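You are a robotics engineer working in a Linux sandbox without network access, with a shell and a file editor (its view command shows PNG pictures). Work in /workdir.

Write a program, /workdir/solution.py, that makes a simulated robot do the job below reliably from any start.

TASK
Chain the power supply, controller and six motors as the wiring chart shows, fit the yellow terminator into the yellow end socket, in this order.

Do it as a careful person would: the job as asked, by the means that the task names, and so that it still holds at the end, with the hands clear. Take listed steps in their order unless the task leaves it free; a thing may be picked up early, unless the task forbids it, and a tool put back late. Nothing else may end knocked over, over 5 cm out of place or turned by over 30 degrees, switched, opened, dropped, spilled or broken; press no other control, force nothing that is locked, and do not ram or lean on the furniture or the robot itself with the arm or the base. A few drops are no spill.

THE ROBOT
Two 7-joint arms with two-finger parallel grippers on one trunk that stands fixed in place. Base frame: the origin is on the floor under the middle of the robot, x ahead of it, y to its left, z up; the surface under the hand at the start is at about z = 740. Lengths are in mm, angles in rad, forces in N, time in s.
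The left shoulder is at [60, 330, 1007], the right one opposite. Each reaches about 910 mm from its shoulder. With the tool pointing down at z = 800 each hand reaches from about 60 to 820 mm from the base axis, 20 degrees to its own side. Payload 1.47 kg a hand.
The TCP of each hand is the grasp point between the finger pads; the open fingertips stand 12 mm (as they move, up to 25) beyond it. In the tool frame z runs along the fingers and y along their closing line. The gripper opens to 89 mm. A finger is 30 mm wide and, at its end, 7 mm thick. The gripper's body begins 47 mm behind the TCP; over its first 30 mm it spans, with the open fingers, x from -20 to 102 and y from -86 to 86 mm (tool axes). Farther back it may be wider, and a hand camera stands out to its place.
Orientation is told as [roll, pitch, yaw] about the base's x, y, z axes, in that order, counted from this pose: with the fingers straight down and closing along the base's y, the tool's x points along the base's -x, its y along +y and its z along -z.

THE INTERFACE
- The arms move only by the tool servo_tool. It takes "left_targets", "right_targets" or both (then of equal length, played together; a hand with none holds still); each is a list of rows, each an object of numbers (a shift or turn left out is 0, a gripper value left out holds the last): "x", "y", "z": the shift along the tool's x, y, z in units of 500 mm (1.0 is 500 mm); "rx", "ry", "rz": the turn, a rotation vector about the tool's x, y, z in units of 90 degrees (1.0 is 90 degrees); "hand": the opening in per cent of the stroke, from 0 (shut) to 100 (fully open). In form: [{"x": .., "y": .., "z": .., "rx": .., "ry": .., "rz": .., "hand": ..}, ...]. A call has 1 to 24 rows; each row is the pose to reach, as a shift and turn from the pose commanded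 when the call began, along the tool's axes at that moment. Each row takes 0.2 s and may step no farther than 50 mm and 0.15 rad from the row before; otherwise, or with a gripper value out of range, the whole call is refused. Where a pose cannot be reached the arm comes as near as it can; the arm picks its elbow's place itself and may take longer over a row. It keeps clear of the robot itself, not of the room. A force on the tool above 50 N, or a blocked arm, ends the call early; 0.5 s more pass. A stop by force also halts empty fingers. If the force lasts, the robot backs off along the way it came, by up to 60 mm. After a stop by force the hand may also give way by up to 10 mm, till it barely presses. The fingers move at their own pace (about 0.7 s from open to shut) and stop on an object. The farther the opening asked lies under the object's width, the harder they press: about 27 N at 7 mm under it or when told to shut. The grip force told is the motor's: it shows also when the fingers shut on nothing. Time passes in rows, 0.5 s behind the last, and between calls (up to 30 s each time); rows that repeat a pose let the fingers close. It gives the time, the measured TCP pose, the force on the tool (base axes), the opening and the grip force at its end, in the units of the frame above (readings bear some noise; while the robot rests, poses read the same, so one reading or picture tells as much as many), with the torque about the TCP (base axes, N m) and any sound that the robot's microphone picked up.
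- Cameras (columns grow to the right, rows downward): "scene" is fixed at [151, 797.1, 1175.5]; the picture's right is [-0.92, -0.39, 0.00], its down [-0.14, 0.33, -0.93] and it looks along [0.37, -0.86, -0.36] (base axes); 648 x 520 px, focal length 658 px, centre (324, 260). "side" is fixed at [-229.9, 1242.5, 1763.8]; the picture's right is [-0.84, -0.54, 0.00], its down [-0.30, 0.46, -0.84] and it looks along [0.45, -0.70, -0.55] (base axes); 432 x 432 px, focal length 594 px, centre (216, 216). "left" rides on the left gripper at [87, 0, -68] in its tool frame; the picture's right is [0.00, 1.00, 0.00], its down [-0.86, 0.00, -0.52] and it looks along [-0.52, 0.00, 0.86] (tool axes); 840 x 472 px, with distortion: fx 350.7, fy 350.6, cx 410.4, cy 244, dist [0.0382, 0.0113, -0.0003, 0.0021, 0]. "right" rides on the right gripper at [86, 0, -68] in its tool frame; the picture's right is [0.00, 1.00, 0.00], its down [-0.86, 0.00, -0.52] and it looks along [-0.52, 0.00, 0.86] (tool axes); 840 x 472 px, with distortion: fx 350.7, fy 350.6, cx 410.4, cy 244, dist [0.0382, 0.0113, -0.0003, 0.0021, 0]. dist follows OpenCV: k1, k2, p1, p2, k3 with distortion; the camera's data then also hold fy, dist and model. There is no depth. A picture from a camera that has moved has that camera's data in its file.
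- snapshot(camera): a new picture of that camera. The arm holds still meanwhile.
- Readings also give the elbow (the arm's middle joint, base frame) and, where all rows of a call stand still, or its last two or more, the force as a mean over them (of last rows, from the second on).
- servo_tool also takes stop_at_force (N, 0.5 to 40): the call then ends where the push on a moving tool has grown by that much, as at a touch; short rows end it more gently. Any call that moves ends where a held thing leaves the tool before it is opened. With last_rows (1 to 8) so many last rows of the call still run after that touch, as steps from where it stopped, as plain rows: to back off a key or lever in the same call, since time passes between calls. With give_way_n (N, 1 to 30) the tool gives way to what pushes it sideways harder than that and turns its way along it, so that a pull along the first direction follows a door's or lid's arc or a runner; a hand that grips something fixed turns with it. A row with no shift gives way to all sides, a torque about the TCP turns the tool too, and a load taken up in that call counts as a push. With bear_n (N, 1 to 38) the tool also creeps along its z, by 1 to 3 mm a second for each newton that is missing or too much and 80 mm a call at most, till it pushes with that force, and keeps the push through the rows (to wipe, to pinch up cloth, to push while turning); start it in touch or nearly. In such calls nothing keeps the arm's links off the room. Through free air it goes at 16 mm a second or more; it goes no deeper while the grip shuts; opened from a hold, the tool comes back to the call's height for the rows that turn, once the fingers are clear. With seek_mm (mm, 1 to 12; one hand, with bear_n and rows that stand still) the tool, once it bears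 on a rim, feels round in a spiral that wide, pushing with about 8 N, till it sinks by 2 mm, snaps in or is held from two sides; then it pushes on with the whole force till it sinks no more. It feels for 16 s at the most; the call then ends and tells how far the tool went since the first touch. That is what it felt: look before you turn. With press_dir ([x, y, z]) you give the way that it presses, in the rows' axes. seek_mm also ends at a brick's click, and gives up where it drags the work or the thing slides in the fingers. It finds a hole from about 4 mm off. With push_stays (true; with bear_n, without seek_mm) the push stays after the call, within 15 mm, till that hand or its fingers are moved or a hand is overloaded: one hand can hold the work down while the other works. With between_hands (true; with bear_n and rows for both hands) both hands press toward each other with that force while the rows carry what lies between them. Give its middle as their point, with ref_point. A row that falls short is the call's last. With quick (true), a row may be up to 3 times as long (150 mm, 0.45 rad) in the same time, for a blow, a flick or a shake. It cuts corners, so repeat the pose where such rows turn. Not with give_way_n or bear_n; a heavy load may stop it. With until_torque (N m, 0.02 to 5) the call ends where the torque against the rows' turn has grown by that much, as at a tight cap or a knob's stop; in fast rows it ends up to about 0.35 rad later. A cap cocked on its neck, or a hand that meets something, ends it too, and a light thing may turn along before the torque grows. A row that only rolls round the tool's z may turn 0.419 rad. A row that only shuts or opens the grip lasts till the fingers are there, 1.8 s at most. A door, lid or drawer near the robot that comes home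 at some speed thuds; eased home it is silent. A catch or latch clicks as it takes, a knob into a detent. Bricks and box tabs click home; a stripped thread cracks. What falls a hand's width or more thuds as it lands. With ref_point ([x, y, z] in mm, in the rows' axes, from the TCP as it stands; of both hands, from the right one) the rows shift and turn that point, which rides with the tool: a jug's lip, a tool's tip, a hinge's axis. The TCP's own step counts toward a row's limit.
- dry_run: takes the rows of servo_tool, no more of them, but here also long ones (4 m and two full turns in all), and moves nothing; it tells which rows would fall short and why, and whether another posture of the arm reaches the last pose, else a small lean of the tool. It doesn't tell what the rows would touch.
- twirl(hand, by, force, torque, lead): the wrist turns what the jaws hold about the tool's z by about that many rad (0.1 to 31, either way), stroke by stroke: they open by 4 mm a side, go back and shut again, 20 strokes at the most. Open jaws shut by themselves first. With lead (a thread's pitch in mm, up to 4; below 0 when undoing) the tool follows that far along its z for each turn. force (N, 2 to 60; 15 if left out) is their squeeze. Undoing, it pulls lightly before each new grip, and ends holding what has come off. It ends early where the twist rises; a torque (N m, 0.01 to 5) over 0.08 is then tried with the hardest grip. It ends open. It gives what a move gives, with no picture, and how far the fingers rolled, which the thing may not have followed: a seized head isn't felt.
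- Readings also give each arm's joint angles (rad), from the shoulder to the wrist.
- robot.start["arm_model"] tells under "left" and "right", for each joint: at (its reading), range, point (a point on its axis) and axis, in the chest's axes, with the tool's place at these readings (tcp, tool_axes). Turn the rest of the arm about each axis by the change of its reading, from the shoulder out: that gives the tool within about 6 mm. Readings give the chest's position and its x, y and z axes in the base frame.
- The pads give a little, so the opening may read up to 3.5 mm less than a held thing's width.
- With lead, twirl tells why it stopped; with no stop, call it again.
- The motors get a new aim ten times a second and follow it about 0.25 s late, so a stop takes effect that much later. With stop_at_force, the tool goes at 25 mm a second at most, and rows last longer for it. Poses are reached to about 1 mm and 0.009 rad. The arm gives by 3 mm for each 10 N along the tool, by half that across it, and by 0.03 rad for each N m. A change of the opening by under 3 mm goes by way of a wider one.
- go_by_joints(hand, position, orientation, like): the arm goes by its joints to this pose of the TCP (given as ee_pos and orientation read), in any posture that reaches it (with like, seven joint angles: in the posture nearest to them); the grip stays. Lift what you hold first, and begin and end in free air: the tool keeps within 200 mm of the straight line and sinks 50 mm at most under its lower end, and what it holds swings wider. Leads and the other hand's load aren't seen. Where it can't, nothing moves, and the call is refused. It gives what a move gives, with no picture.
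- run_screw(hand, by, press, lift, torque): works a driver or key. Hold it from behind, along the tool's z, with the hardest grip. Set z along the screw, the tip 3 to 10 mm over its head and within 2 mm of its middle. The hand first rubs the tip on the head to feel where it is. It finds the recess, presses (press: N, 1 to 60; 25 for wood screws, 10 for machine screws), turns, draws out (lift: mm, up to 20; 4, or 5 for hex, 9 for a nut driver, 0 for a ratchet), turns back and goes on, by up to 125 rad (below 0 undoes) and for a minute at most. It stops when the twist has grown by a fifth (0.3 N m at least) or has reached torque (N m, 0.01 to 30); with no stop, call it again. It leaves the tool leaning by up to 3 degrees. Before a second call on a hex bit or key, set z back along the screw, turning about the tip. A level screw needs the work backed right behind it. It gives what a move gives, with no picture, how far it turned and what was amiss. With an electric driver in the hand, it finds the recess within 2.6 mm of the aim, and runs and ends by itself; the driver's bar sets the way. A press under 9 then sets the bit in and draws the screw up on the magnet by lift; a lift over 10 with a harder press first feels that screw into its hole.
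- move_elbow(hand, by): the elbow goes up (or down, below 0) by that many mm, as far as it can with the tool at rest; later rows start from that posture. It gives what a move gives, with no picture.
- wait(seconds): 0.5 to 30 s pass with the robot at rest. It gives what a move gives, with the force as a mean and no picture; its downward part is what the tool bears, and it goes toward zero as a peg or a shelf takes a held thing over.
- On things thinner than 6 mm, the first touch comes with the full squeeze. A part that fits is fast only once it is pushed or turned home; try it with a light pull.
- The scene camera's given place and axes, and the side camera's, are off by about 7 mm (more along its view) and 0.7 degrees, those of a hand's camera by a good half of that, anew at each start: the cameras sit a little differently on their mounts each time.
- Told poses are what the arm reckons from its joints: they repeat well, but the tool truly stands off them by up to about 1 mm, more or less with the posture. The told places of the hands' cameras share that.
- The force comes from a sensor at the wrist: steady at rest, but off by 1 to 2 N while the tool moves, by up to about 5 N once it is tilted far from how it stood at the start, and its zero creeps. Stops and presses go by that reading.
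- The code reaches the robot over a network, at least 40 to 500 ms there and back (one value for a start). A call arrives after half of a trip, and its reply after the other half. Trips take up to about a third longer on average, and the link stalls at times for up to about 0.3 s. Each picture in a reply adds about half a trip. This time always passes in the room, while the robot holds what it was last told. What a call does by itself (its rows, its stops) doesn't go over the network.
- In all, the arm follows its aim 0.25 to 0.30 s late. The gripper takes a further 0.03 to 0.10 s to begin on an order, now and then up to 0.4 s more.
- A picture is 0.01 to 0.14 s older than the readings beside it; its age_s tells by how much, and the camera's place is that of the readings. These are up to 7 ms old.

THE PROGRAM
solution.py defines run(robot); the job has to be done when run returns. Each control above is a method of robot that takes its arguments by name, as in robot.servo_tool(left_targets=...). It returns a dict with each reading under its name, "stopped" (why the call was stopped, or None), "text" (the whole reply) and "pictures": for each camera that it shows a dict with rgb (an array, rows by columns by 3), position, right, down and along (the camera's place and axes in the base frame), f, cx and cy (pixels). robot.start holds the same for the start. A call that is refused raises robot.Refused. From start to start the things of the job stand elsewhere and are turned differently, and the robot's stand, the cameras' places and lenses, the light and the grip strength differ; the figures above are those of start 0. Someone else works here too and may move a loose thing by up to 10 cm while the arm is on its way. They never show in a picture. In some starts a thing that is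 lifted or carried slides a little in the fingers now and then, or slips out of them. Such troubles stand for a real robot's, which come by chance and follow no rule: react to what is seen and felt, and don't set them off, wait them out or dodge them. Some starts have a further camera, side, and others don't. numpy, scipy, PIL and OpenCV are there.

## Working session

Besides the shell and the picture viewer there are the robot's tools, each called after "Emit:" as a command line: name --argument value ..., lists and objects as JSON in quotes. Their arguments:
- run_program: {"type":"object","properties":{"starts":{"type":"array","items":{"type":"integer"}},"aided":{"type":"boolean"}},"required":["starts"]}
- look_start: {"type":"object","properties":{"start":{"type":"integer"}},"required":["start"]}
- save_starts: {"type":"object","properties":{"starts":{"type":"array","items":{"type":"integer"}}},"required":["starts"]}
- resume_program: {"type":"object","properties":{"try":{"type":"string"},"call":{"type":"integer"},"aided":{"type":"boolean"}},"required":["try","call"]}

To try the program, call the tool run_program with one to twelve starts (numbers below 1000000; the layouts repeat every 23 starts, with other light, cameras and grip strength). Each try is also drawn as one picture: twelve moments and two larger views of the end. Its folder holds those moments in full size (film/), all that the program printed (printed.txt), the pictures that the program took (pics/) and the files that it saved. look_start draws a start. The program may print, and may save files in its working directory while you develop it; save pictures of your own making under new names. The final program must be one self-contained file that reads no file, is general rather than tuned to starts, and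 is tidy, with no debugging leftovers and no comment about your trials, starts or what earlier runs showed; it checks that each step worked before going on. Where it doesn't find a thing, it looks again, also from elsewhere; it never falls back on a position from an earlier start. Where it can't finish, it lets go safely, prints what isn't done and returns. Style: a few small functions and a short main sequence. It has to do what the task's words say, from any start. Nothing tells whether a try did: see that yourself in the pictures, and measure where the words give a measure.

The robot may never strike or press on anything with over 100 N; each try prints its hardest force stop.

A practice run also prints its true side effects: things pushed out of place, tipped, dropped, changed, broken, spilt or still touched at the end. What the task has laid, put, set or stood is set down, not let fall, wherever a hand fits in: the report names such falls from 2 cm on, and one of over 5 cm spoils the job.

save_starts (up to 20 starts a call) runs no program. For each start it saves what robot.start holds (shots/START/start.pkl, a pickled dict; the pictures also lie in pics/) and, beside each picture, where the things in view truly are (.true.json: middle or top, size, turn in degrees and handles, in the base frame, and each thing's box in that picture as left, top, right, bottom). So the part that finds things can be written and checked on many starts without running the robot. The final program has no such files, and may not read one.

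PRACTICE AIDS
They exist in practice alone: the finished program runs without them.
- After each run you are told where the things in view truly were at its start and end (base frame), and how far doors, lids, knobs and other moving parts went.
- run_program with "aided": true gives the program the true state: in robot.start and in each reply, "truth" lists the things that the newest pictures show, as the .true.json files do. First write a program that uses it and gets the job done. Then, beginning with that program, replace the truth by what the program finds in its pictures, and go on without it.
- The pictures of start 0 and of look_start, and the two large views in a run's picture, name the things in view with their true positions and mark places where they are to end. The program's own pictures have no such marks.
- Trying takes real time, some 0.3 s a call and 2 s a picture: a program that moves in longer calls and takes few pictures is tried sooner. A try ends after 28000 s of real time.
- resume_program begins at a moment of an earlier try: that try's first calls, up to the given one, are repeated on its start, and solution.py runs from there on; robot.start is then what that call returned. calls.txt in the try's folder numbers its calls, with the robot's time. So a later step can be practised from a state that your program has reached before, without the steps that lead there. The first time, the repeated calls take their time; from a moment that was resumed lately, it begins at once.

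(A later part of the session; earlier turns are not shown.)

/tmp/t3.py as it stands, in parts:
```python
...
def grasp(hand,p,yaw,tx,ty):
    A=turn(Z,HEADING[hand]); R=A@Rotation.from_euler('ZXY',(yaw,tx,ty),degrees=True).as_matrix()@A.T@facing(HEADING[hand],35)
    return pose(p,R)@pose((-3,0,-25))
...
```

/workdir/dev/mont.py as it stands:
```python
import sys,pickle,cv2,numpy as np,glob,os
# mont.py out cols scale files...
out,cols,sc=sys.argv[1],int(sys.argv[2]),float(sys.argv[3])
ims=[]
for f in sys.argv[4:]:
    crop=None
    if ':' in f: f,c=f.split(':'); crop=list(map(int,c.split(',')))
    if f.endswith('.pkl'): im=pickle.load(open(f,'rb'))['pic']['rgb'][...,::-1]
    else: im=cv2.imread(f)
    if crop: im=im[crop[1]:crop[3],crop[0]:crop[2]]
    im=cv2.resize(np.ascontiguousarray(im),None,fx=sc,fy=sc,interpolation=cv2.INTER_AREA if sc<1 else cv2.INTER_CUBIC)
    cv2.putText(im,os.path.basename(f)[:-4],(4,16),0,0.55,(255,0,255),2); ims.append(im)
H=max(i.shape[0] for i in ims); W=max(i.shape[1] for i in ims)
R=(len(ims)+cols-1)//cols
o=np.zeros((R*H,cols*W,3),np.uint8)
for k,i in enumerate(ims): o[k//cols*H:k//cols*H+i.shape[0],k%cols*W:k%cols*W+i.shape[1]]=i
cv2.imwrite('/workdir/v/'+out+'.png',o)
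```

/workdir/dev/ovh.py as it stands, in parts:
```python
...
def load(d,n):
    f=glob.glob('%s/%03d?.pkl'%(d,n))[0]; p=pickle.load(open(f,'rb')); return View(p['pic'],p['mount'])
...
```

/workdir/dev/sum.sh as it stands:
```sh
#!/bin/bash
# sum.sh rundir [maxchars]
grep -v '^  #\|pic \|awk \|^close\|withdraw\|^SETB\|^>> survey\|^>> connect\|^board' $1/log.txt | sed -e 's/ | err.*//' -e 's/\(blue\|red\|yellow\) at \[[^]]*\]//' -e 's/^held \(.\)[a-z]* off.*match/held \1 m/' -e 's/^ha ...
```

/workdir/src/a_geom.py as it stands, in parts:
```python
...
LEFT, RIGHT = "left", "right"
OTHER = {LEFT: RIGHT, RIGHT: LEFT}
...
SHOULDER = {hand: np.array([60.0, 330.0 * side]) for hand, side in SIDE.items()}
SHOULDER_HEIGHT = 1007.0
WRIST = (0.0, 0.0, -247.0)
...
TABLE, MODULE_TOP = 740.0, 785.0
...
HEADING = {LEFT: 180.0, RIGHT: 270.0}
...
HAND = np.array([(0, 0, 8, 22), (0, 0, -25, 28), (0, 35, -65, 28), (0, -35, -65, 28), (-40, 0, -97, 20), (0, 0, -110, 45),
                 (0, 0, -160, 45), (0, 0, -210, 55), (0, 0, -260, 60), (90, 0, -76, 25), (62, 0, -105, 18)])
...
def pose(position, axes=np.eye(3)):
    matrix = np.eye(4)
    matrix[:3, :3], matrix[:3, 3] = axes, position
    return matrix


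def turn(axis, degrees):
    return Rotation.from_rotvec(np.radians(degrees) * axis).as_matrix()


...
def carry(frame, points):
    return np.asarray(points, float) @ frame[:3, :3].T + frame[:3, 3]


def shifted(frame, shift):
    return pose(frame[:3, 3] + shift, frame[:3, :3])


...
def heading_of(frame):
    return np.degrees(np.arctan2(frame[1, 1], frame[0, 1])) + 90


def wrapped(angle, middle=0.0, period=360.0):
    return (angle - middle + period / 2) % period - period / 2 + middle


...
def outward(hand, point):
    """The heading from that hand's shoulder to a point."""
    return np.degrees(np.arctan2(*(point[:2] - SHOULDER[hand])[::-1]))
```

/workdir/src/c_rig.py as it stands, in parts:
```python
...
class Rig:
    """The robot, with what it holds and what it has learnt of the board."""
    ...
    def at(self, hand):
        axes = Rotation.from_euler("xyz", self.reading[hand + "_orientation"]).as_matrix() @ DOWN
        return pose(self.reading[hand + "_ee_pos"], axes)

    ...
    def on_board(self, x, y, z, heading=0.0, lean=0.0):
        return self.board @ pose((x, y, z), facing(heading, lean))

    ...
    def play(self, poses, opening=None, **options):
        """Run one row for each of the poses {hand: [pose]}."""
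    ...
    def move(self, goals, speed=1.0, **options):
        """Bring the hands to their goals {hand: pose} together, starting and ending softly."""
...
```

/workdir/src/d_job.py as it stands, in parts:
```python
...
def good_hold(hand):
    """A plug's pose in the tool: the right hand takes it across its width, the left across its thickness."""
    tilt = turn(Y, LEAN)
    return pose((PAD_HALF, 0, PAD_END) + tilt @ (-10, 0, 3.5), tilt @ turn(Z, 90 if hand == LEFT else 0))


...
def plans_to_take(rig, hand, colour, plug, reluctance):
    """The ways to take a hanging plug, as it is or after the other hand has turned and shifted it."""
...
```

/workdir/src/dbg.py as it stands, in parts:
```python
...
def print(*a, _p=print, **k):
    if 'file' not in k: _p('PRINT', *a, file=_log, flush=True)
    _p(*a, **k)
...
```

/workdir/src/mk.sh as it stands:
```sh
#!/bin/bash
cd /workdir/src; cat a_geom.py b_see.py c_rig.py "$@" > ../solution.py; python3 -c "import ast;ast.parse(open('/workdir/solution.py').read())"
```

```bash
cd /workdir; sed -n '/>> put_down right #763/,/>> terminate 6 OUT #853/p' runs/026_start48/log.txt | cut -c1-200 | sed -e 's/ q [-0-9. ]*//g' | cut -c1-130
```

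```text
>> put_down right #763
  #764 t1721 servo l (296,34,902) w11.9 F1r (308,-101,992) w11.9 F1
  #765 t1724 servo l (295,34,817) w11.9 F1r (307,-101,792) w11.9 F1
  #766 t1725 servo r (307,-101,777) w11.9 F2
  #767 t1726 servo r (307,-101,777) w36.0 F2
  #768 t1728 servo r (307,-101,817) w36.0 F2
  #769 t1730 servo r (308,-146,1050) w36.0 F2
>> hang_lead left #769
  #770 t1734 servo l (294,34,1028) w11.9 F1
  #771 t1736 servo l (295,70,1027) w11.9 F1
>> take_hanging right blue #771
  #772 t1740 servo r (307,-186,1033) w60.1 F2
  #773 t1742 move_ r (307,-186,1032) w60.1 F1
  #774 t1746 servo r (307,-225,1016) w60.1 F2
  #775 t1748 move_ r (307,-225,1015) w60.1 F1
   pic 154l
  #777 t1751 servo r (308,-72,958) w60.1 F1
   pic 155r
  #779 t1753 servo r (352,-40,957) w60.1 F1
   pic 156r
hang off [6.  3.4 4.8] blue at [312.7  28.4 884.8] yaw 60 tilt 20 match 91
SKEW [60  2 19] h-180
  #781 t1758 servo r (308,-72,958) w60.1 F2
  #782 t1762 servo r (307,-225,1016) w60.1 F1
  #783 t1765 servo l (305,71,1082) w11.9 F1
  #784 t1767 servo r (306,-226,1075) w60.1 F1
   pic 157l
  #786 t1770 servo r (308,-72,1017) w60.1 F2
   pic 158r
  #788 t1772 servo r (353,-40,1017) w60.1 F1
   pic 159r
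hang off [  1.2   5.  -16.7] blue at [307.9  30.  923.3] yaw 60 tilt 20 match 93
SKEW [60  3 20] h-200
PLAN e3.5 m32
  #790 t1778 servo r (350,5,944) w38.2 F1
  #791 t1780 servo r (321,22,944) w38.2 F1
  #792 t1781 servo r (321,22,944) w15.8 F1
   pic 160r
held right off [-1.6  0.6  1.3] rot [  0.3 -10.4   0.2] blue at [307.5  29.9 922.4] yaw 60 tilt 19 match 96
>> bring_to_sockets 6 IN #793
  #794 t1786 servo l (295,35,917) w11.9 F1r (383,-18,921) w15.8 F1
  #795 t1788 servo l (267,-15,996) w11.9 F1r (408,-11,1010) w15.8 F1
  #796 t1790 servo l (347,-149,944) w11.9 F1r (488,-146,961) w15.8 F1
  #797 t1792 servo l (347,-114,840) w0.0 F1r (488,-109,856) w15.8 F1
SETBACK the plug slipped out of the left hand
PRINT Setback in connect: the plug slipped out of the left hand
>> withdraw #797
  #798 t1794 servo l (348,-114,840) w22.0 F1
  #799 t1796 servo l (343,-114,896) w22.0 F1
  #800 t1797 servo l (342,-54,945) w22.0 F1
  #801 t1799 servo l (343,16,1000) w22.0 F1
  #802 t1802 go_by l (400,400,1080) w22.0 F1
>> connect 6 IN #802
>> hang_lead right #802
  #803 t1807 servo r (449,-110,1090) w15.8 F2['heard: pop, thud']
  #804 t1809 servo r (307,-111,1089) w15.8 F1
  #805 t1811 servo r (307,-25,1051) w15.8 F1
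>> take_hanging left blue #805
  #806 t1816 servo l (353,337,1048) w60.1 F1
  #807 t1820 servo l (306,275,1015) w60.1 F1
  #808 t1822 move_ l (306,275,1015) w60.1 F1
   pic 161r
  #810 t1825 servo l (227,81,958) w60.1 F1
  #811 t1826 move_ l (227,80,958) w60.1 F1
   pic 162l
  #813 t1828 servo l (226,25,957) w60.1 F1
   pic 163l
hang off [-21.9 -34.4  -0.1] blue at [284.8  -9.4 879.9] yaw 80 tilt 25 match 87
SKEW [75 21 14] h-90
  #815 t1838 servo l (227,80,958) w60.1 F1
  #816 t1839 move_ l (227,80,958) w60.1 F1
  #817 t1842 servo l (307,275,1015) w60.1 F1
  #818 t1844 move_ l (307,275,1015) w60.1 F2
  #819 t1847 servo r (318,1,1051) w15.8 F1
  #820 t1848 servo l (307,275,1014) w60.1 F1
  #821 t1849 move_ l (307,275,1014) w60.1 F1
   pic 164r
  #823 t1852 servo l (226,79,960) w60.1 F1
  #824 t1854 move_ l (227,80,960) w60.1 F1
   pic 165l
  #826 t1856 servo l (226,25,957) w60.1 F2
   pic 166l
hang off [-0.5 -0.9  0. ] blue at [306.2  24.1 880. ] yaw 52 tilt 24 match 86
SKEW [48 21 11] h-120
PLAN e2.5 m40
  #828 t1868 servo l (267,-8,899) w38.2 F2
  #829 t1870 servo l (290,17,898) w38.2 F1
  #830 t1871 servo l (289,17,898) w11.9 F2
   pic 167l
held left off [-0.1  0.   0.4] rot [-0.2 -0.1  0. ] blue at [305.9  24.1 879.7] yaw 52 tilt 25 match 96
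>> bring_to_sockets 6 IN #831
  #832 t1875 servo l (294,35,918) w11.9 F1r (419,-26,1020) w15.8 F1
  #833 t1877 servo l (268,-15,995) w11.9 F1r (407,-12,1011) w15.8 F2
  #834 t1880 servo l (347,-149,945) w11.9 F1r (489,-146,961) w15.8 F1
  #835 t1882 servo l (348,-114,840) w11.9 F1r (487,-110,855) w15.8 F2
>> plug_in right blue 6 IN #835
   pic 168r
held right off [-0.7  0.5  0.6] rot [ 0.1 -9.3  0.2] blue at [ 486.3 -103.6  830.4] yaw 0 tilt 1 match 85
  #837 t1884 servo r (489,-95,834) w15.8 F1
  #838 t1892 servo r (486,-97,820) w15.8 F2stopped in row 4 (right hand): it sank and bears again, or is held fro ['heard: snap']
SEEK right [-2.6 -1.6 -0.6] 8s heard: snap
  #839 t1893 servo r (486,-97,820) w25.9 F1
  #840 t1895 servo r (485,-122,869) w25.9 F1
  #841 t1896 servo r (485,-182,919) w25.9 F1
  #842 t1899 servo r (485,-252,1000) w25.9 F1
  #843 t1902 go_by r (400,-400,1080) w25.9 F1
  #844 t1904 servo l (365,-123,854) w11.9 F1
>> plug_in left blue 5 OUT #844
   pic 169l
held left off [-0.7  0.3  0.7] rot [-0.1  0.1 -0.2] blue at [ 377.5 -123.7  830.2] yaw 1 tilt 0 match 94
  #846 t1906 servo l (386,-122,831) w11.9 F1
  #847 t1914 servo l (384,-122,817) w11.9 F1stopped in row 4 (left hand): it sank and bears again, or is held from ['heard: snap']
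SEEK left [-1.9 -0.4 -1.2] 8s heard: snap
  #848 t1915 servo l (384,-122,817) w18.7 F1
  #849 t1917 servo l (351,-122,861) w18.7 F1
  #850 t1918 servo l (352,-122,912) w18.7 F1
  #851 t1921 servo l (350,7,1001) w18.7 F1
  #852 t1924 go_by l (400,400,1080) w18.7 F1
>> terminate 6 OUT #853
```

```bash
cd /workdir; grep '^board' runs/026_start42/log.txt; sed -n '/>> terminate 6 OUT/,$p' runs/026_start42/log.txt | cut -c1-200 | sed -e 's/ q [-0-9. ]*//g' | cut -c1-130 | head -64; nproc
```

```text
board [486.8 233.1 785. ] 0.01 [4.5 0.1 4.6] [ 1.   4.5 -0.8]
>> terminate 6 OUT #512
>> take_terminator #512
>> pick_up yellow #512
  #513 t1099 servo l (401,400,1080) w88.8 F1r (397,-240,1075) w88.8 F1
   pic 094r
   awk 0.9 [  77.  -532.7  -39.1]
  #515 t1102 servo r (564,-301,970) w88.8 F1
  #516 t1104 servo r (543,-300,836) w50.0 F0
   pic 095r
close moved [-0.6 -0.6  0.2] yellow at [ 563.3 -300.2  745.9] yaw -87 tilt 91 match 97
  #518 t1106 servo r (564,-301,789) w27.5 F0
  #519 t1107 servo r (563,-300,770) w28.1 F1
  #520 t1109 servo r (562,-300,770) w15.9 F1
  #521 t1110 servo r (562,-301,810) w15.9 F1
  #522 t1116 servo r (436,-178,795) w15.9 F0
  #523 t1117 servo r (437,-177,771) w15.9 F0
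  #524 t1118 servo r (437,-177,771) w40.0 F0
  #525 t1120 servo r (437,-176,832) w40.0 F1
  #526 t1122 servo r (437,-158,835) w50.0 F1
   pic 096r
close moved [ 0.5 -0.4  0. ] yellow at [ 437.4 -178.3  745.9] yaw -0 tilt 91 match 98
  #528 t1127 servo r (438,-178,836) w30.0 F0
  #529 t1131 servo r (438,-199,836) w30.0 F1
  #530 t1135 servo r (437,-199,836) w30.0 F2
  #531 t1137 servo r (437,-199,791) w30.0 F3
  #532 t1139 servo r (438,-198,766) w30.0 F2
  #533 t1140 servo r (438,-198,766) w15.9 F3
  #534 t1142 servo r (437,-198,806) w15.9 F2
  #535 t1146 servo r (437,-231,825) w9.2 F1
  #536 t1147 servo r (437,-231,825) w0.0 F1stopped in row 2 (right hand): the held thing left the tool; the comma 
SETBACK the plug slipped out of the right hand
PRINT Setback in terminate: the plug slipped out of the right hand
>> withdraw #536
  #537 t1148 servo r (437,-231,825) w21.9 F1
  #538 t1150 servo r (437,-231,880) w21.9 F1
  #539 t1151 servo r (437,-231,930) w21.9 F1
  #540 t1154 servo r (438,-362,1000) w21.9 F1
  #541 t1156 go_by r (400,-400,1080) w21.9 F1
  #542 t1157 servo l (401,400,1080) w88.8 F1
>> terminate 6 OUT #542
>> take_terminator #542
>> pick_up yellow #542
  #543 t1159 servo l (400,400,1080) w88.8 F1r (397,-241,1075) w88.8 F1
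   pic 097r
  #545 t1163 servo l (400,400,1080) w88.8 F1r (317,80,1074) w88.8 F1
   pic 098r
  #547 t1168 servo l (400,400,1080) w88.8 F1r (548,-240,1074) w88.8 F1
   pic 099r
  #549 t1171 servo l (399,401,1081) w88.8 F1r (426,-387,1074) w88.8 F1
   pic 100r
  #551 t1175 servo l (400,400,1080) w88.8 F1r (528,81,1074) w88.8 F1
   pic 101r
SETBACK no yellow plug was found
PRINT Setback in terminate: no yellow plug was found
>> withdraw #552
  #553 t1177 servo r (528,81,1075) w88.8 F1
  #554 t1179 go_by r (400,-400,1079) w88.8 F0
  #555 t1180 servo l (400,400,1080) w88.8 F1
>> terminate 6 OUT #555
>> take_terminator #555
>> pick_up yellow #555
  #556 t1182 servo l (400,400,1080) w88.8 F1r (396,-240,1075) w88.8 F1
   pic 102r
  #558 t1186 servo l (400,400,1081) w88.8 F1r (318,82,1076) w88.8 F1
2
```

```bash
cd /workdir; grep -h "heard" runs/02[4-6]*/log.txt | grep -v SEEK | grep -o "heard[^']*" | sort | uniq -c; for d in runs/02[3-6]*; do grep -B0 -H "pop" $d/log.txt | cut -c1-80; done; grep -h -B1 "^SETBACK the plug slipped" runs/02[3-6]*/log.txt | grep '#' | sed -e 's/ q [-0-9. ]*/ /g' | cut -c1-170
```

```text
      1 heard: pop, thud
    236 heard: snap
     66 heard: thud
     10 heard: thud, thud
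      5 heard: thud, thud, thud
      1 heard: thud, thud, thud, thud
runs/026_start48/log.txt:  #803 t1807 servo r (449,-110,1090) w15.8 F2 q 0.5 -0.
  #118 t249 servo l (295,34,818) w2.4 F1 r (306,-101,791) w16.0 F1 
  #160 t335 servo l (296,35,918) w12.1 F1 r (381,-21,920) w2.0 F1 
  #462 t941 servo l (396,35,917) w0.0 F0 r (518,-32,1016) w16.0 F0 stopped in row 9 (left hand): the held thing left the tool; the comman 
  #413 t956 servo l (310,-126,948) w0.0 F2 r (397,-221,964) w16.0 F1 stopped in row 10 (left hand): the held thing left the tool; the comma 
  #469 t1025 servo l (496,-200,946) w0.0 F0 r (637,-202,957) w15.9 F1 stopped in row 9 (left hand): the held thing left the tool; the comman 
  #419 t1002 servo l (493,253,1045) w2.3 F0 
  #536 t1147 servo r (437,-231,825) w0.0 F1 stopped in row 2 (right hand): the held thing left the tool; the comma 
  #338 t732 servo l (307,114,781) w0.0 F1 stopped in row 1 (left hand): the force on the tool changed by as much 
  #797 t1792 servo l (347,-114,840) w0.0 F1 r (488,-109,856) w15.8 F1 
```

```bash
cd /workdir; python3 dev/mont.py a 2 1 runs/026_start42/097r.pkl runs/026_start42/098r.pkl runs/026_start42/099r.pkl runs/026_start42/101r.pkl; sed -n '/#535/p;/#536/p' runs/026_start42/log.txt | cut -c1-330
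```

```text
  #535 t1146 servo r (437,-231,825) w9.2 F1 q 0.4 -0.0 -0.1 2.5 -0.0 0.6 -1.3  
  #536 t1147 servo r (437,-231,825) w0.0 F1 q 0.4 -0.0 -0.1 2.5 -0.0 0.6 -1.3 stopped in row 2 (right hand): the held thing left the tool; the comma 
>> withdraw #536
```

View /workdir/v/a.png

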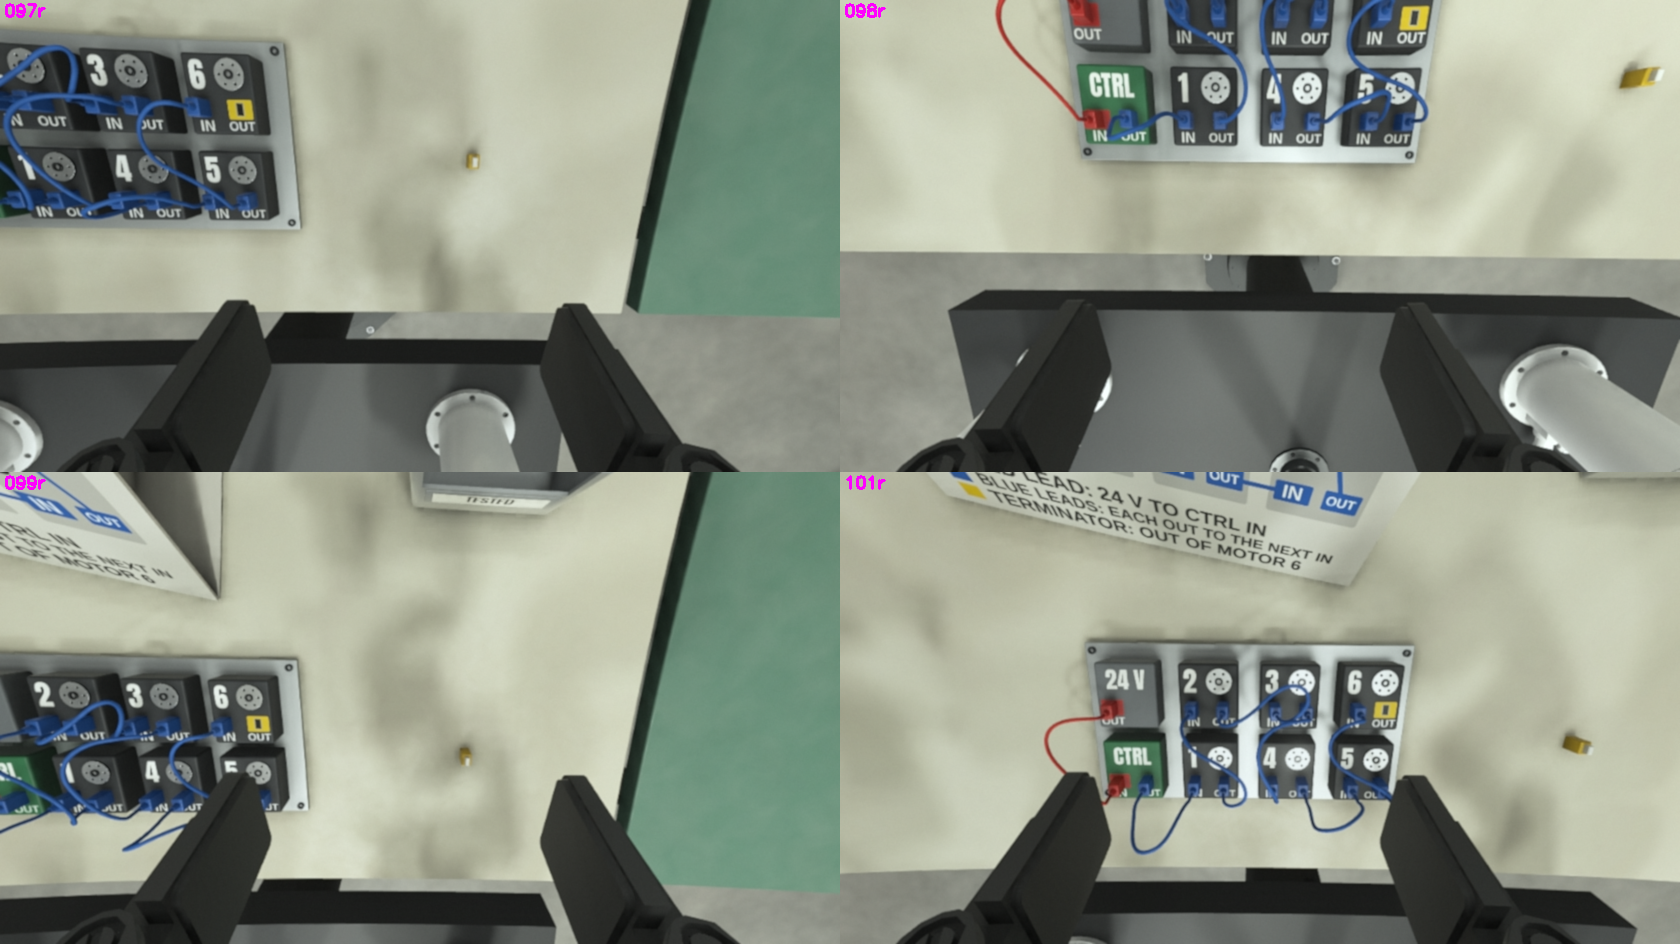

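```bash
cd /workdir; cat src/e10.py; cat src/x_fault.py; cat src/x_test.py; cat src/x_drop.py | head -20; dev/sum.sh runs/026_start40 9000 | tr ';' '\n' | grep -n -B4 -A3 '!!' | cut -c1-110 | tr '\n' ';'
```

```text
def run(robot):
    np.set_printoptions(precision=2, suppress=True, linewidth=170)
    rig = Rig(robot)
    def show(tag):
        r = rig.reading
        print(tag, round(r['time_s'],1), np.array(r['left_ee_pos']), np.array(r['left_orientation']), 'F', np.array(r['left_contact_force']), 'q', np.array(r['left_joint angles']), 'elb', np.array(r['left_elbow']), (r.get('stopped') or '')[:60])
    show('start')
    rig.call('move_elbow', hand=LEFT, by=-25); show('elbow')
    rig.play({LEFT: 4 * [rig.at(LEFT)]}, bear_n=18, seek_mm=5, press_dir=(-rig.at(LEFT)[2, :3]).tolist()); show('seek'); print(rig.sounds)
    rig.grip(LEFT, 19)
    rig.move({LEFT: rig.at(LEFT) @ pose(-55 * Z)}, 0.5); show('back')

FAULTS = []   # [step, occurrence, move index, hand]
_cur = {}
def _count(name):
    f = globals()[name]
    def g(*a, **k):
        _cur[name] = _cur.get(name, 0) + 1; _cur['now'] = (name, _cur[name]); _cur['moves'] = 0
        return f(*a, **k)
    g.__name__ = name; globals()[name] = g
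for _n in ('hang_lead', 'bring_to_sockets', 'plug_in', 'put_down', 'take_hanging', 'take_terminator', 'park'): _count(_n)
_move = Rig.move
def _move2(self, *a, **k):
    now = _cur.get('now'); _move(self, *a, **k); _cur['moves'] = _cur.get('moves', 0) + 1
    for f in list(FAULTS):
        if tuple(f[:2]) == now and f[2] == _cur['moves']:
            FAULTS.remove(f); hand = f[3] if f[3] in self.holds else list(self.holds)[0]
            log('FAULT', f, hand)
            self.robot.servo_tool(**{hand + '_targets': [{'hand': 34}] * 4}); _N['call'] += 1
            self.call('servo_tool', **{hand + '_targets': [{'hand': 5}] * 3})
Rig.move = _move2

def _run(robot):
    rig = Rig(robot); _N['limit'] = 560
    attempt(rig, survey)
    key = round((rig.board[0, 3] - 437) / 50), round((rig.board[1, 3] - 32) / 50)
    B, P, H = 'bring_to_sockets', 'plug_in', 'hang_lead'
    links, faults = {
        (5, 1): ([6], [[P, 2, 1, LEFT]]),
        (0, 0): ([0], [[B, 1, 3, RIGHT]]),
        (0, 3): ([0], [[B, 1, 3, LEFT], [P, 1, 1, RIGHT]]),
        (1, 4): ([3], [[B, 1, 4, RIGHT], [B, 2, 2, LEFT]]),
        (4, 2): ([1], [[B, 1, 3, LEFT], [P, 1, 1, RIGHT]]),
        (1, 2): ([1], [[B, 1, 4, RIGHT], [H, 3, 3, LEFT]]),
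        (1, 1): ([5], [[B, 1, 2, RIGHT], [P, 2, 1, LEFT]]),
    }.get(key, ([2], [[H, 1, 2, LEFT], [B, 1, 2, RIGHT]]))
    FAULTS.extend(faults); log('KEY', key)
    if all(attempt(rig, connect, CHAIN[i]) for i in links) and key in ((0, 0), (5, 1)):
        attempt(rig, terminate, "6 OUT")
    attempt(rig, let_go)

def leads(rig):
    out = {}
    for cam in ('left', 'right'):
        for t in rig.robot.snapshot(camera=cam).get('truth') or []:
            if 'plug' in t['name']: out[tuple(t['centre'])] = carry(np.linalg.inv(rig.board), t['centre'])
    return out
def _run(robot):
    global hanging_pose
    rig = Rig(robot); _N['limit'] = 620
    attempt(rig, survey)
    plain = hanging_pose; floor = 0; before = []
    for i in range(20):
        v = (i + int(rig.board[1, 3] // 50)) % 3
        def varied(rig, hand):
            p = shifted(plain(rig, hand), (-75, -75, -115)[v] * Z); s = carry(rig.board, site(rig))
            return pose(s, turn(Z, -25 * SIDE[hand] * (v == 1))) @ shifted(p, -s)
        hanging_pose = varied
        try:
            pick_up(rig, 'blue'); hand, = rig.holds
39-SKEW [-10 -7 7] h-100;40-hang [ 4 -0 0] m 89;41-SKEW [81 4 -7] h-200;42-PLAN e4 m9;43:!! the right fingers shut to 0 mm, which is not a plug;44- hang_lead left #179;45- take right #181;46-hang [14 10 -0] m 92;47-SKEW [61 8 -4] h-181;48-hang [ 3 5 -17] m 92;49-SKEW [72 6 -9] h-200;50-PLAN e3 m10;51:!! the right fingers shut to 0 mm, which is not a plug;52- let_go #200;53- hang_lead left #205;54- pick_up #213;--;115-held l m 90;116-SEEK left [ 2 -0 -0] snap;117- pick_up #408;118- hang_lead left #418;119:!! slip left hand;120- pick_up #422;121- hang_lead left #434;122- take right #438;--;163- plug_in left blue 4 OUT #562;164-held l m 93;165-SEEK left [-1 -0 -0] snap;166- pick_up #571;167:!!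 a move fell short;168- pick_up #592;169- hang_lead left #617;170- take right #620;
```

```bash
cd /workdir/src; cat > e11.py <<'EOF'
def run(robot):
    np.set_printoptions(precision=1, suppress=True, linewidth=170)
    rig = Rig(robot)
    rig.board = pose((486., 181.7, 785.), turn(Z, 0.27))
    n = [0]
    def pic(cam='scene'):
        cv2.imwrite('p%02d%s.jpg' % (n[0], cam[0]), robot.snapshot(camera=cam)['pictures'][cam]['rgb'][..., ::-1]); n[0] += 1
    def show(tag):
        r = rig.reading
        print(tag, round(r['time_s'],1), np.array(r['right_ee_pos']), 'F', np.array(r['right_contact_force']), (r.get('stopped') or '')[:40], rig.sounds); rig.sounds = ''
    show('start'); pic()
    rig.move({LEFT: rig.on_board(-150, -120, 200, 270, 25)}); pic(LEFT)
    here = rig.at(RIGHT)
    for k in range(1, 13):
        rig.play({RIGHT: [shifted(here, (k - 0.5) / 12 * np.array((-40, 0, 234))), shifted(here, k / 12 * np.array((-40, 0, 234)))]})
        show(k)
        if k % 2 == 0 or k > 5: pic(LEFT)
    pic()
EOF
./mk.sh e11.py
```

```text
(no output)
```

Emit:
resume_program --try "026_start48" --call 802

```text
start 48: the program ran to its end; ended at 1825 s after 25 calls; force stops 0; side effects: bus lead1 b is still touched; bus lead1 is still touched; picture: runs/027_start48/film.png
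truly, at the start (base frame, mm): red lead middle [571.0, 428.0, 743.0]; red plug middle [458.0, 429.0, 746.0], turned -91.0 degrees; red plug middle [683.0, 427.0, 746.0], turned -91.0 degrees; blue lead middle [495.0, 383.0, 743.0]; blue plug middle [384.0, 386.0, 746.0], turned -92.0 degrees; blue plug middle [607.0, 379.0, 746.0], turned -92.0 degrees; blue lead middle [393.0, 340.0, 743.0]; blue plug middle [281.0, 349.0, 746.0], turned -95.0 degrees; blue plug middle [504.0, 330.0, 746.0], turned -95.0 degrees; blue lead middle [395.0, 252.0, 743.0]; blue plug middle [284.0, 246.0, 746.0], turned -87.0 degrees; blue plug middle [506.0, 257.0, 746.0], turned -87.0 degrees; blue lead middle [400.0, -212.0, 743.0]; blue plug middle [288.0, -221.0, 746.0], turned -85.0 degrees; blue plug middle [511.0, -203.0, 746.0], turned -85.0 degrees; blue lead middle [473.0, -299.0, 743.0]
truly, at the end (base frame, mm): red lead middle [449.0, 202.0, 831.0]; red plug middle [397.0, 182.0, 793.0], turned -179.0 degrees; red plug middle [487.0, 181.0, 793.0], turned -179.0 degrees; blue lead middle [420.0, -94.0, 1033.0]; blue plug middle [425.0, -83.0, 931.0], turned -85.0 degrees; blue plug middle [447.0, -102.0, 1063.0], turned -180.0 degrees; blue lead middle [450.0, -2.0, 845.0]; blue plug middle [487.0, -32.0, 794.0], turned 2.0 degrees; blue plug middle [397.0, 2.0, 794.0], turned 1.0 degrees; blue lead middle [403.0, -61.0, 855.0]; blue plug middle [397.0, -89.0, 794.0], turned 0.0 degrees; blue plug middle [397.0, -32.0, 794.0], turned 0.0 degrees; blue lead middle [441.0, 63.0, 842.0]; blue plug middle [487.0, 92.0, 794.0], turned 1.0 degrees; blue plug middle [397.0, 58.0, 794.0], turned 0.0 degrees; blue lead middle [390.0, 122.0, 855.0]
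start 1802.4 [ 488.3 -109.9  856. ] F [ 0.7  0.8 -0.8]  
1 1809.2 [ 484.3 -110.2  875.2] F [ 1.3  0.3 -0.7]  
2 1810.3 [ 482.4 -109.2  895.2] F [ 0.8  0.  -1.2]  
3 1811.8 [ 478.3 -110.9  914.2] F [ 0.7  0.7 -1.3]  
4 1813.0 [ 474.7 -109.7  934.6] F [ 0.9  0.7 -1.1]  
5 1814.5 [ 471.4 -109.6  953.5] F [ 0.9  0.4 -0.9]  
6 1815.6 [ 469.  -110.3  972.3] F [ 0.9  0.3 -1.2]  
7 1817.1 [ 464.3 -110.1  993.1] F [ 1.   0.6 -0.3]  
8 1818.6 [ 461.6 -109.4 1011.6] F [ 0.9  0.8 -1.6]  
9 1820.1 [ 458.5 -110.4 1031.6] F [ 1.1  0.3 -1.3]  
10 1821.5 [ 454.9 -110.4 1050.4] F [ 0.7  0.9 -2.6]  
11 1823.1 [ 451.7 -110.1 1071.5] F [ 1.   0.5 -1.1]  
12 1824.6 [ 447.7 -110.2 1089.7] F [ 1.3  0.3 -1. ]
```

```bash
cd /workdir; ls runs/027_start48 | head -30; python3 dev/mont.py a 3 0.7 runs/027_start48/p01l.jpg runs/027_start48/p03l.jpg runs/027_start48/p04l.jpg runs/027_start48/p06l.jpg runs/027_start48/p08l.jpg runs/027_start48/p09l.jpg
```

```text
calls.txt
film
film.png
p00s.jpg
p01l.jpg
p02l.jpg
p03l.jpg
p04l.jpg
p05l.jpg
p06l.jpg
p07l.jpg
p08l.jpg
p09l.jpg
p10l.jpg
p11s.jpg
pics
printed.txt
solution.py
```

View /workdir/v/a.png

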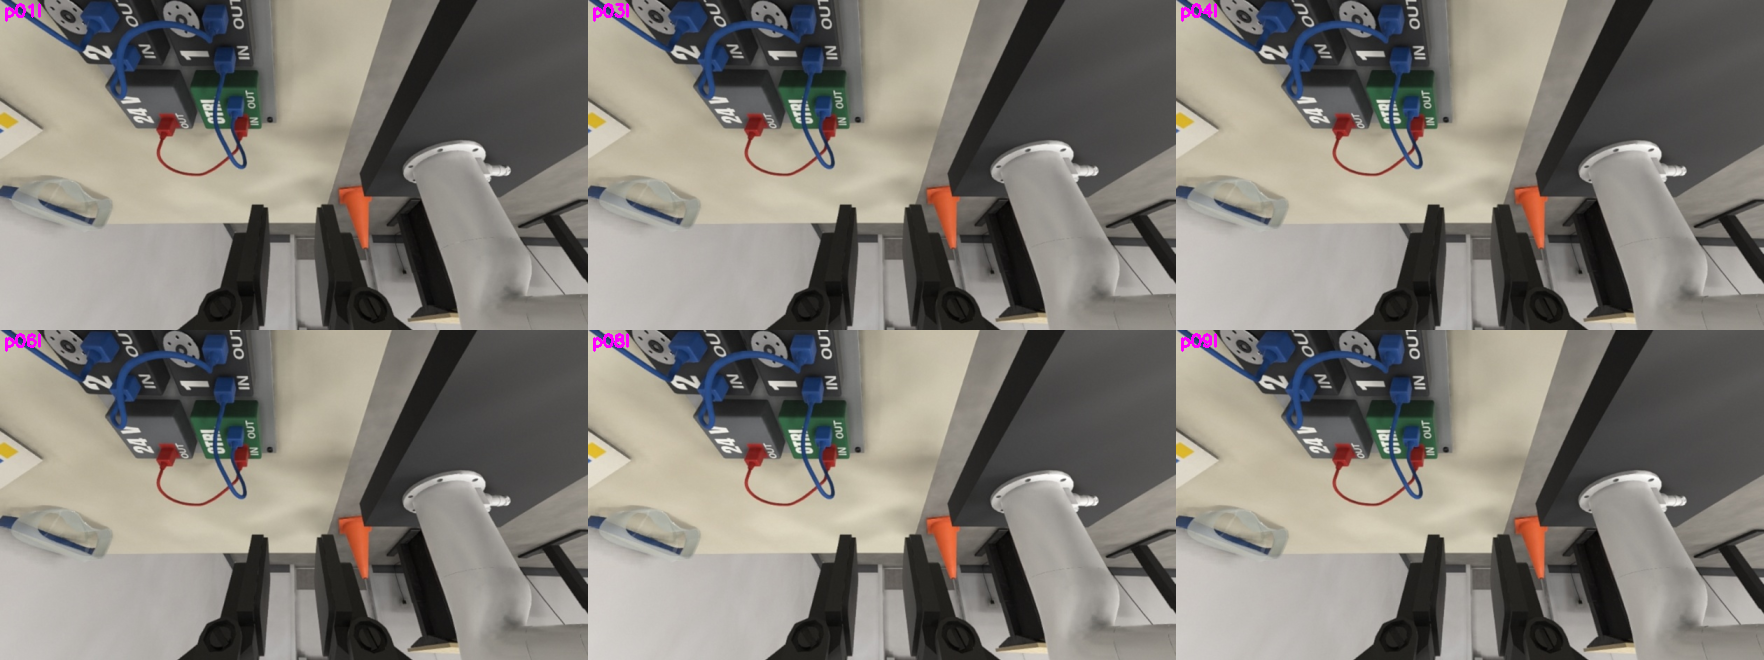

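```bash
cd /workdir; cat dev/plan2.py | head -50; ls runs/026_start48/hang*; grep -n "pic \|^hang off\|SKEW\|no way" runs/026_start48/log.txt | grep -B5 "no way" | grep -v SETB | cut -c1-120 | head -50
```

```text
from plan import *
for B in ((437,32),(437,182),(537,132),(687,82)):
  for hand,cross in ((RIGHT,0),(LEFT,0)):
    print(B,hand[0],*[show(B,hand,cross,(y,8,-4)) for y in (-80,-65,-50,-35,50,67,80,90)],sep=' | ')
# upright L holder at its limit
for B in ((437,32),(437,182),(537,132),(687,82)):
  out=[]
  for y in (-80,-65,-50,-35,50,67,80,90):
    r=M(B); r.holds[LEFT]=good_hold(LEFT); t=hanging_pose(r,LEFT); r.p[LEFT]=pose(t[:3,3],facing(160))
    A=turn(Z,270); U=facing(270,LEAN)@good_hold(RIGHT)[:3,:3]
    plug=centred(carry(r.board,site(r)-10*Z),A@Rotation.from_euler('ZXY',(y,8,-6),degrees=True).as_matrix()@A.T@U,'blue')
    p=min(plans_to_take(r,RIGHT,'blue',plug,1.2),key=lambda p:p.effort,default=None)
    out.append('%d: '%y+('NONE' if p is None else 'h%.0f z%.0f e%.1f m%.0f'%(heading_of(p.holder_pose),p.place[2],p.effort,leeway(r,RIGHT,p.grasp,[p.holder_pose]))))
  print(B,*out,sep=' | ')
runs/026_start48/hang011r.pkl
runs/026_start48/hang015l.pkl
runs/026_start48/hang023l.pkl
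runs/026_start48/hang027r.pkl
runs/026_start48/hang035l.pkl
runs/026_start48/hang039r.pkl
runs/026_start48/hang047l.pkl
runs/026_start48/hang051r.pkl
runs/026_start48/hang060r.pkl
runs/026_start48/hang063r.pkl
runs/026_start48/hang067l.pkl
runs/026_start48/hang070l.pkl
runs/026_start48/hang077r.pkl
runs/026_start48/hang081l.pkl
runs/026_start48/hang089l.pkl
runs/026_start48/hang092l.pkl
runs/026_start48/hang105r.pkl
runs/026_start48/hang109l.pkl
runs/026_start48/hang117l.pkl
runs/026_start48/hang120l.pkl
runs/026_start48/hang123l.pkl
runs/026_start48/hang126l.pkl
runs/026_start48/hang149l.pkl
runs/026_start48/hang152l.pkl
runs/026_start48/hang156r.pkl
runs/026_start48/hang159r.pkl
runs/026_start48/hang163l.pkl
runs/026_start48/hang166l.pkl
472:   pic 065r
475:   pic 066l
477:   pic 067l
478:hang off [-1.4 -3.8  2.9] blue at [305.3  21.2 882.9] yaw -2 tilt 11 match 86
479:SKEW [ -2 -11  -2] h-90
484:PRINT Setback in connect: no way was seen to take the hanging plug
496:   pic 068r
499:   pic 069l
501:   pic 070l
502:hang off [-1.3 -3.6  2.7] blue at [305.4  21.4 882.7] yaw -2 tilt 11 match 86
503:SKEW [ -2 -11  -1] h-90
509:PRINT Setback in connect: no way was seen to take the hanging plug
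--
651:   pic 087r
654:   pic 088l
656:   pic 089l
657:hang off [ -2.  -24.1  45.1] blue at [304.7   0.9 925.1] yaw -2 tilt 12 match 92
658:SKEW [ -2 -12   0] h-90
664:PRINT Setback in connect: no way was seen to take the hanging plug
676:   pic 090r
679:   pic 091l
681:   pic 092l
682:hang off [ -2.3 -23.9  45. ] blue at [304.4   1.1 925. ] yaw -3 tilt 12 match 92
683:SKEW [ -3 -12   0] h-90
689:PRINT Setback in connect: no way was seen to take the hanging plug
--
872:   pic 118r
875:   pic 119l
877:   pic 120l
878:hang off [28.9 50.4 11.4] blue at [438.9  75.5 941.4] yaw -79 tilt 72 match 54
879:SKEW [-70 -71   9] h-120
884:PRINT Setback in connect: no way was seen to take the hanging plug
--
911:   pic 124r
914:   pic 125l
916:   pic 126l
917:hang off [-5.2 12.9 -1.4] blue at [301.5  38.  878.6] yaw -52 tilt 67 match 49
918:SKEW [-13 -22  65] h-50
923:PRINT Setback in connect: no way was seen to take the hanging plug
```

```bash
cd /workdir; cat dev/plan.py; cat > dev/why.py <<'EOF'
import sys,pickle,numpy as np
src=''.join(open('/workdir/src/'+f).read() for f in ('a_geom.py','b_see.py','c_rig.py','d_job.py')); exec(src)
np.set_printoptions(precision=1,suppress=True,linewidth=170)
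def terms(rig, hand, grasp, holder_poses):
    balls, radii, wrist = carry(grasp, HAND[:, :3]), HAND[:, 3], carry(grasp, WRIST)
    to_holder = min((np.linalg.norm(balls[:, None] - carry(tool, HAND[:, :3]), axis=-1) - radii - radii[:, None]).min() for tool in holder_poses)
    x, _, z = carry(np.linalg.inv(rig.board), balls).T
    to_things = np.minimum(z + MODULE_TOP - TABLE, np.hypot(np.maximum(-100 - x, 0), np.maximum(z - 95, 0))) - radii
    span = np.linalg.norm(wrist - (*SHOULDER[hand], SHOULDER_HEIGHT))
    holder_span = np.linalg.norm(carry(holder_poses[0], WRIST) - (*SHOULDER[OTHER[hand]], SHOULDER_HEIGHT))
    bend = wrapped(np.degrees(np.arctan2(grasp[1, 2], grasp[0, 2])) - outward(hand, wrist))
    yaw = wrapped(heading_of(grasp) - HEADING[hand])
    return dict(hold=to_holder - 15, things=to_things.min(), near=span - 255, far=700 - max(span, holder_span), wx=wrist[0] - 75, bend=2 * (bend - 15), y0=2 * (yaw + 36), y1=2 * (85 - yaw), lev=100 * (-grasp[2, 2] - 0.1))
if __name__=='__main__':
  run_,name=sys.argv[1:3]
  d=pickle.load(open(f'/workdir/runs/{run_}/{name}.pkl','rb')); exp,plug=pickle.load(open(f'/workdir/runs/{run_}/hang{name}.pkl','rb'))
  hand=LEFT if name[-1]=='l' else RIGHT
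  class R(Rig):
    def __init__(s): s.board=d['board']; s.holds={OTHER[hand]:good_hold(OTHER[hand])}
    def at(s,h): return d['at'][h]
  r=R(); out=[]
  old=leeway
  def leeway(rig,hand,grasp,hp):
    t=terms(rig,hand,grasp,hp); out.append((min(t.values()),heading_of(hp[0]),grasp[:3,3],{k:round(v) for k,v in t.items()})); return old(rig,hand,grasp,hp)
  print(len(list(plans_to_take(r,hand,'blue',plug,0.6))))
  for o in out[:3]+sorted(out,key=lambda o:-o[0])[:6]: print('%.0f h%.0f'%o[:2],*o[2:])
EOF
python3 dev/why.py 026_start48 067l
```

```text
import sys,time
exec(''.join(open('/workdir/src/%s.py'%n).read() for n in ('a_geom','b_see','c_rig','d_job')))
np.set_printoptions(precision=0,suppress=True,linewidth=170)
class M(Rig):
    def __init__(s,B): s.board=pose((*B,785)); s.holds={}; s.p={}; s.plugged=set()
    def at(s,h): return s.p[h]
CROSS=pose((-10,0,24),turn(Y,-90))
def show(B,hand,cross,eul):
    r=M(B); holder=OTHER[hand]; r.holds[holder]=pose((10,0,24),turn(Y,90)) if cross>0 else CROSS if cross else good_hold(holder); r.p[holder]=hanging_pose(r,holder)
    A=turn(Z,HEADING[hand]); U=facing(HEADING[hand],LEAN)@good_hold(hand)[:3,:3]
    plug=centred(carry(r.board,site(r)+10*Z),A@Rotation.from_euler('ZXY',eul,degrees=True).as_matrix()@A.T@U,'blue'); out=[]
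    for rel in (0.6,1.2,2):
        p=min(plans_to_take(r,hand,'blue',plug,rel),key=lambda p:p.effort,default=None)
        if p is None: out.append('NONE'); break
        if np.allclose(p.holder_pose,r.p[holder]):
            e=Rotation.from_matrix(A.T@p.grasp[:3,:3]@facing(HEADING[hand],LEAN).T@A).as_euler('ZXY',degrees=True)
            out.append('take %s m%.0f'%(e,leeway(r,hand,p.grasp,[p.holder_pose]))); break
        out.append('h%.0f%s'%(wrapped(heading_of(p.holder_pose),-40*SIDE[holder]),'+' if p.place[2]>900 else '')); r.p[holder]=p.holder_pose; plug=p.plug
    return '%s %s'%(eul,' '.join(out))
if __name__=='__main__':
  t=time.time()
  for B in ((437,32),(687,82)):
    for hand,cross,E in ((RIGHT,0,[(0,0,0),(-12,3,5),(45,-8,50),(-70,22,-58),(-25,15,-56),(0,45,0)]),(RIGHT,1,[(0,0,0),(73,10,0),(-60,0,0)]),(RIGHT,-1,[(0,0,0),(85,0,0)]),(LEFT,0,[(0,8,0),(10,39,4),(40,55,10),(0,0,50)]),(LEFT,1,[(0,0,0),(85,0,0),(-60,0,0)]),(LEFT,-1,[(0,0,0),(85,0,0)])):
        print(B,hand[0],cross,*[show(B,hand,cross,e) for e in E],sep=' | ')
  print(time.time()-t)
0
-3 h-90 [293.9  17.2 905.4] {'hold': -3, 'things': 68, 'near': 120, 'far': 213, 'wx': 83, 'bend': 148, 'y0': 68, 'y1': 174, 'lev': 72}
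-41 h-90 [298.5  16.7 907.1] {'hold': -41, 'things': 65, 'near': 147, 'far': 213, 'wx': 129, 'bend': 152, 'y0': 68, 'y1': 174, 'lev': 81}
-86 h-90 [303.3  16.4 907.9] {'hold': -86, 'things': 62, 'near': 176, 'far': 213, 'wx': 179, 'bend': 178, 'y0': 68, 'y1': 174, 'lev': 86}
-1 h130 [294.   20.5 961.8] {'hold': -1, 'things': 94, 'near': 155, 'far': 136, 'wx': 79, 'bend': 169, 'y0': 148, 'y1': 94, 'lev': 69}
-1 h130 [294.  -49.5 931.8] {'hold': -1, 'things': 78, 'near': 211, 'far': 201, 'wx': 79, 'bend': 173, 'y0': 148, 'y1': 94, 'lev': 69}
-1 h130 [397.3  20.5 951.8] {'hold': -1, 'things': 43, 'near': 187, 'far': 94, 'wx': 182, 'bend': 141, 'y0': 148, 'y1': 94, 'lev': 69}
-1 h90 [294.1  29.7 901.8] {'hold': -1, 'things': 67, 'near': 30, 'far': 149, 'wx': 72, 'bend': 79, 'y0': 68, 'y1': 174, 'lev': 69}
-1 h110 [293.2  25.1 901.8] {'hold': -1, 'things': 68, 'near': 81, 'far': 158, 'wx': 66, 'bend': 128, 'y0': 108, 'y1': 134, 'lev': 69}
-1 h140 [295.   18.4 901.8] {'hold': -1, 'things': 67, 'near': 165, 'far': 177, 'wx': 92, 'bend': 187, 'y0': 168, 'y1': 74, 'lev': 69}
```

```bash
cd /workdir; grep -n "shut to 0" runs/026_start40/log.txt | head -2; awk '/SKEW \[ *81/{f=1} f{print; n++} n>9{exit}' runs/026_start40/log.txt | cut -c1-250; awk '/SKEW \[ *72/{f=1} f{print; n++} n>6{exit}' runs/026_start40/log.txt | cut -c1-250; grep -B8 "SKEW \[ *81" runs/026_start40/log.txt | cut -c1-120; grep -B6 -A2 "^SETBACK a move fell short" runs/026_start40/log.txt | cut -c1-300; grep -B8 "^SETBACK the yellow\|^SETBACK the blue plug is no\|^SETBACK the red plug is no" runs/026_start27/log.txt | cut -c1-150
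```

```text
229:SETBACK the right fingers shut to 0.0 mm, which is not a plug
230:PRINT Setback in connect: the right fingers shut to 0.0 mm, which is not a plug
SKEW [81  4 -7] h-200
PLAN e4.4 m9
  #171 t422 servo r (552,16,904) w37.8 F1 q 0.4 0.9 0.2 1.0 0.2 1.7 0.6  
  #172 t424 servo r (519,21,904) w37.8 F0 q 0.4 0.7 0.2 1.2 0.2 1.6 0.6  
  #173 t425 servo r (520,21,904) w0.0 F0 q 0.4 0.7 0.2 1.2 0.2 1.6 0.6  
  #174 t426 servo r (520,21,904) w30.0 F0 q 0.4 0.7 0.2 1.2 0.2 1.6 0.6  
SETBACK the right fingers shut to 0.0 mm, which is not a plug
PRINT Setback in connect: the right fingers shut to 0.0 mm, which is not a plug
>> withdraw #174
  #175 t427 servo r (520,21,904) w30.0 F0 q 0.4 0.7 0.2 1.2 0.2 1.6 0.6  
SKEW [72  6 -9] h-200
PLAN e3.9 m10
  #197 t478 servo r (549,15,886) w37.8 F1 q 0.2 0.8 0.4 1.2 0.1 1.4 0.8  
  #198 t479 servo r (517,25,887) w37.8 F0 q 0.2 0.7 0.4 1.4 0.1 1.3 0.8  
  #199 t481 servo r (517,25,887) w0.0 F1 q 0.2 0.7 0.4 1.4 0.1 1.3 0.8  
  #200 t482 servo r (517,25,887) w30.0 F1 q 0.2 0.7 0.4 1.4 0.1 1.3 0.8  
SETBACK the right fingers shut to 0.0 mm, which is not a plug
  #164 t407 servo l (493,64,1044) w12.1 F0 q 0.5 0.1 0.1 1.7 -0.0 1.3 -2.9  
  #165 t409 servo r (507,-225,1015) w60.1 F1 q 0.2 -0.1 0.0 2.0 0.0 1.2 1.8  
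   pic 037l
  #167 t412 servo r (507,-72,958) w60.1 F1 q 0.2 0.3 0.1 1.8 0.6 1.3 1.0  
   pic 038r
  #169 t415 servo r (552,-40,958) w60.1 F1 q 0.2 0.5 0.1 1.5 0.6 1.4 1.1  
   pic 039r
hang off [ 4.  -0.6  0.2] blue at [510.5  24.4 880.2] yaw 81 tilt 8 match 89
SKEW [81  4 -7] h-200
   awk inf [-56.1 -80.9 -39. ]
   awk inf [ -17.  -118.2  -39. ]
   awk inf [ -18.  -218.9  -39. ]
   awk inf [-14.2 -80.9 -39. ]
  #588 t1394 go_by r (400,-400,1080) w88.9 F1 q -0.1 -0.4 -0.1 2.1 -0.0 1.4 -0.2  
  #589 t1398 servo l (734,203,979) w88.9 F0 q 0.2 1.0 0.0 0.5 -0.0 1.7 0.3  ['(row 14: the arm is stretched; short by 4.0 mm and 0.0 rad)']
SETBACK a move fell short
PRINT Setback in connect: a move fell short
>> withdraw #589
   pic 019r
   awk 0.4 [-193.6 -445.6  -39. ]
   awk 0.1 [-195.7 -378.2  -39. ]
   awk 0.0 [ -76.9 -410.2  -38.9]
   awk 0.5 [  20.  -516.7  -39. ]
  #91 t217 servo r (409,-278,971) w88.8 F1 q 0.0 -0.4 0.1 2.4 0.0 1.1 0.1  
  #92 t219 servo r (388,-277,836) w50.0 F1 q 0.0 -0.2 0.1 2.7 0.0 0.7 0.1  
   pic 020r
SETBACK the blue plug is no longer where it lay
```

```bash
cd /workdir; python3 dev/mont.py a 2 0.9 runs/026_start40/037l.pkl runs/026_start40/038r.pkl runs/026_start40/039r.pkl runs/026_start40/045r.pkl; grep -n "pic 04[0-6]" runs/026_start40/log.txt
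```

```text
243:   pic 040l
245:   pic 041r
247:   pic 042r
254:   pic 043l
256:   pic 044r
258:   pic 045r
287:   pic 046l
```

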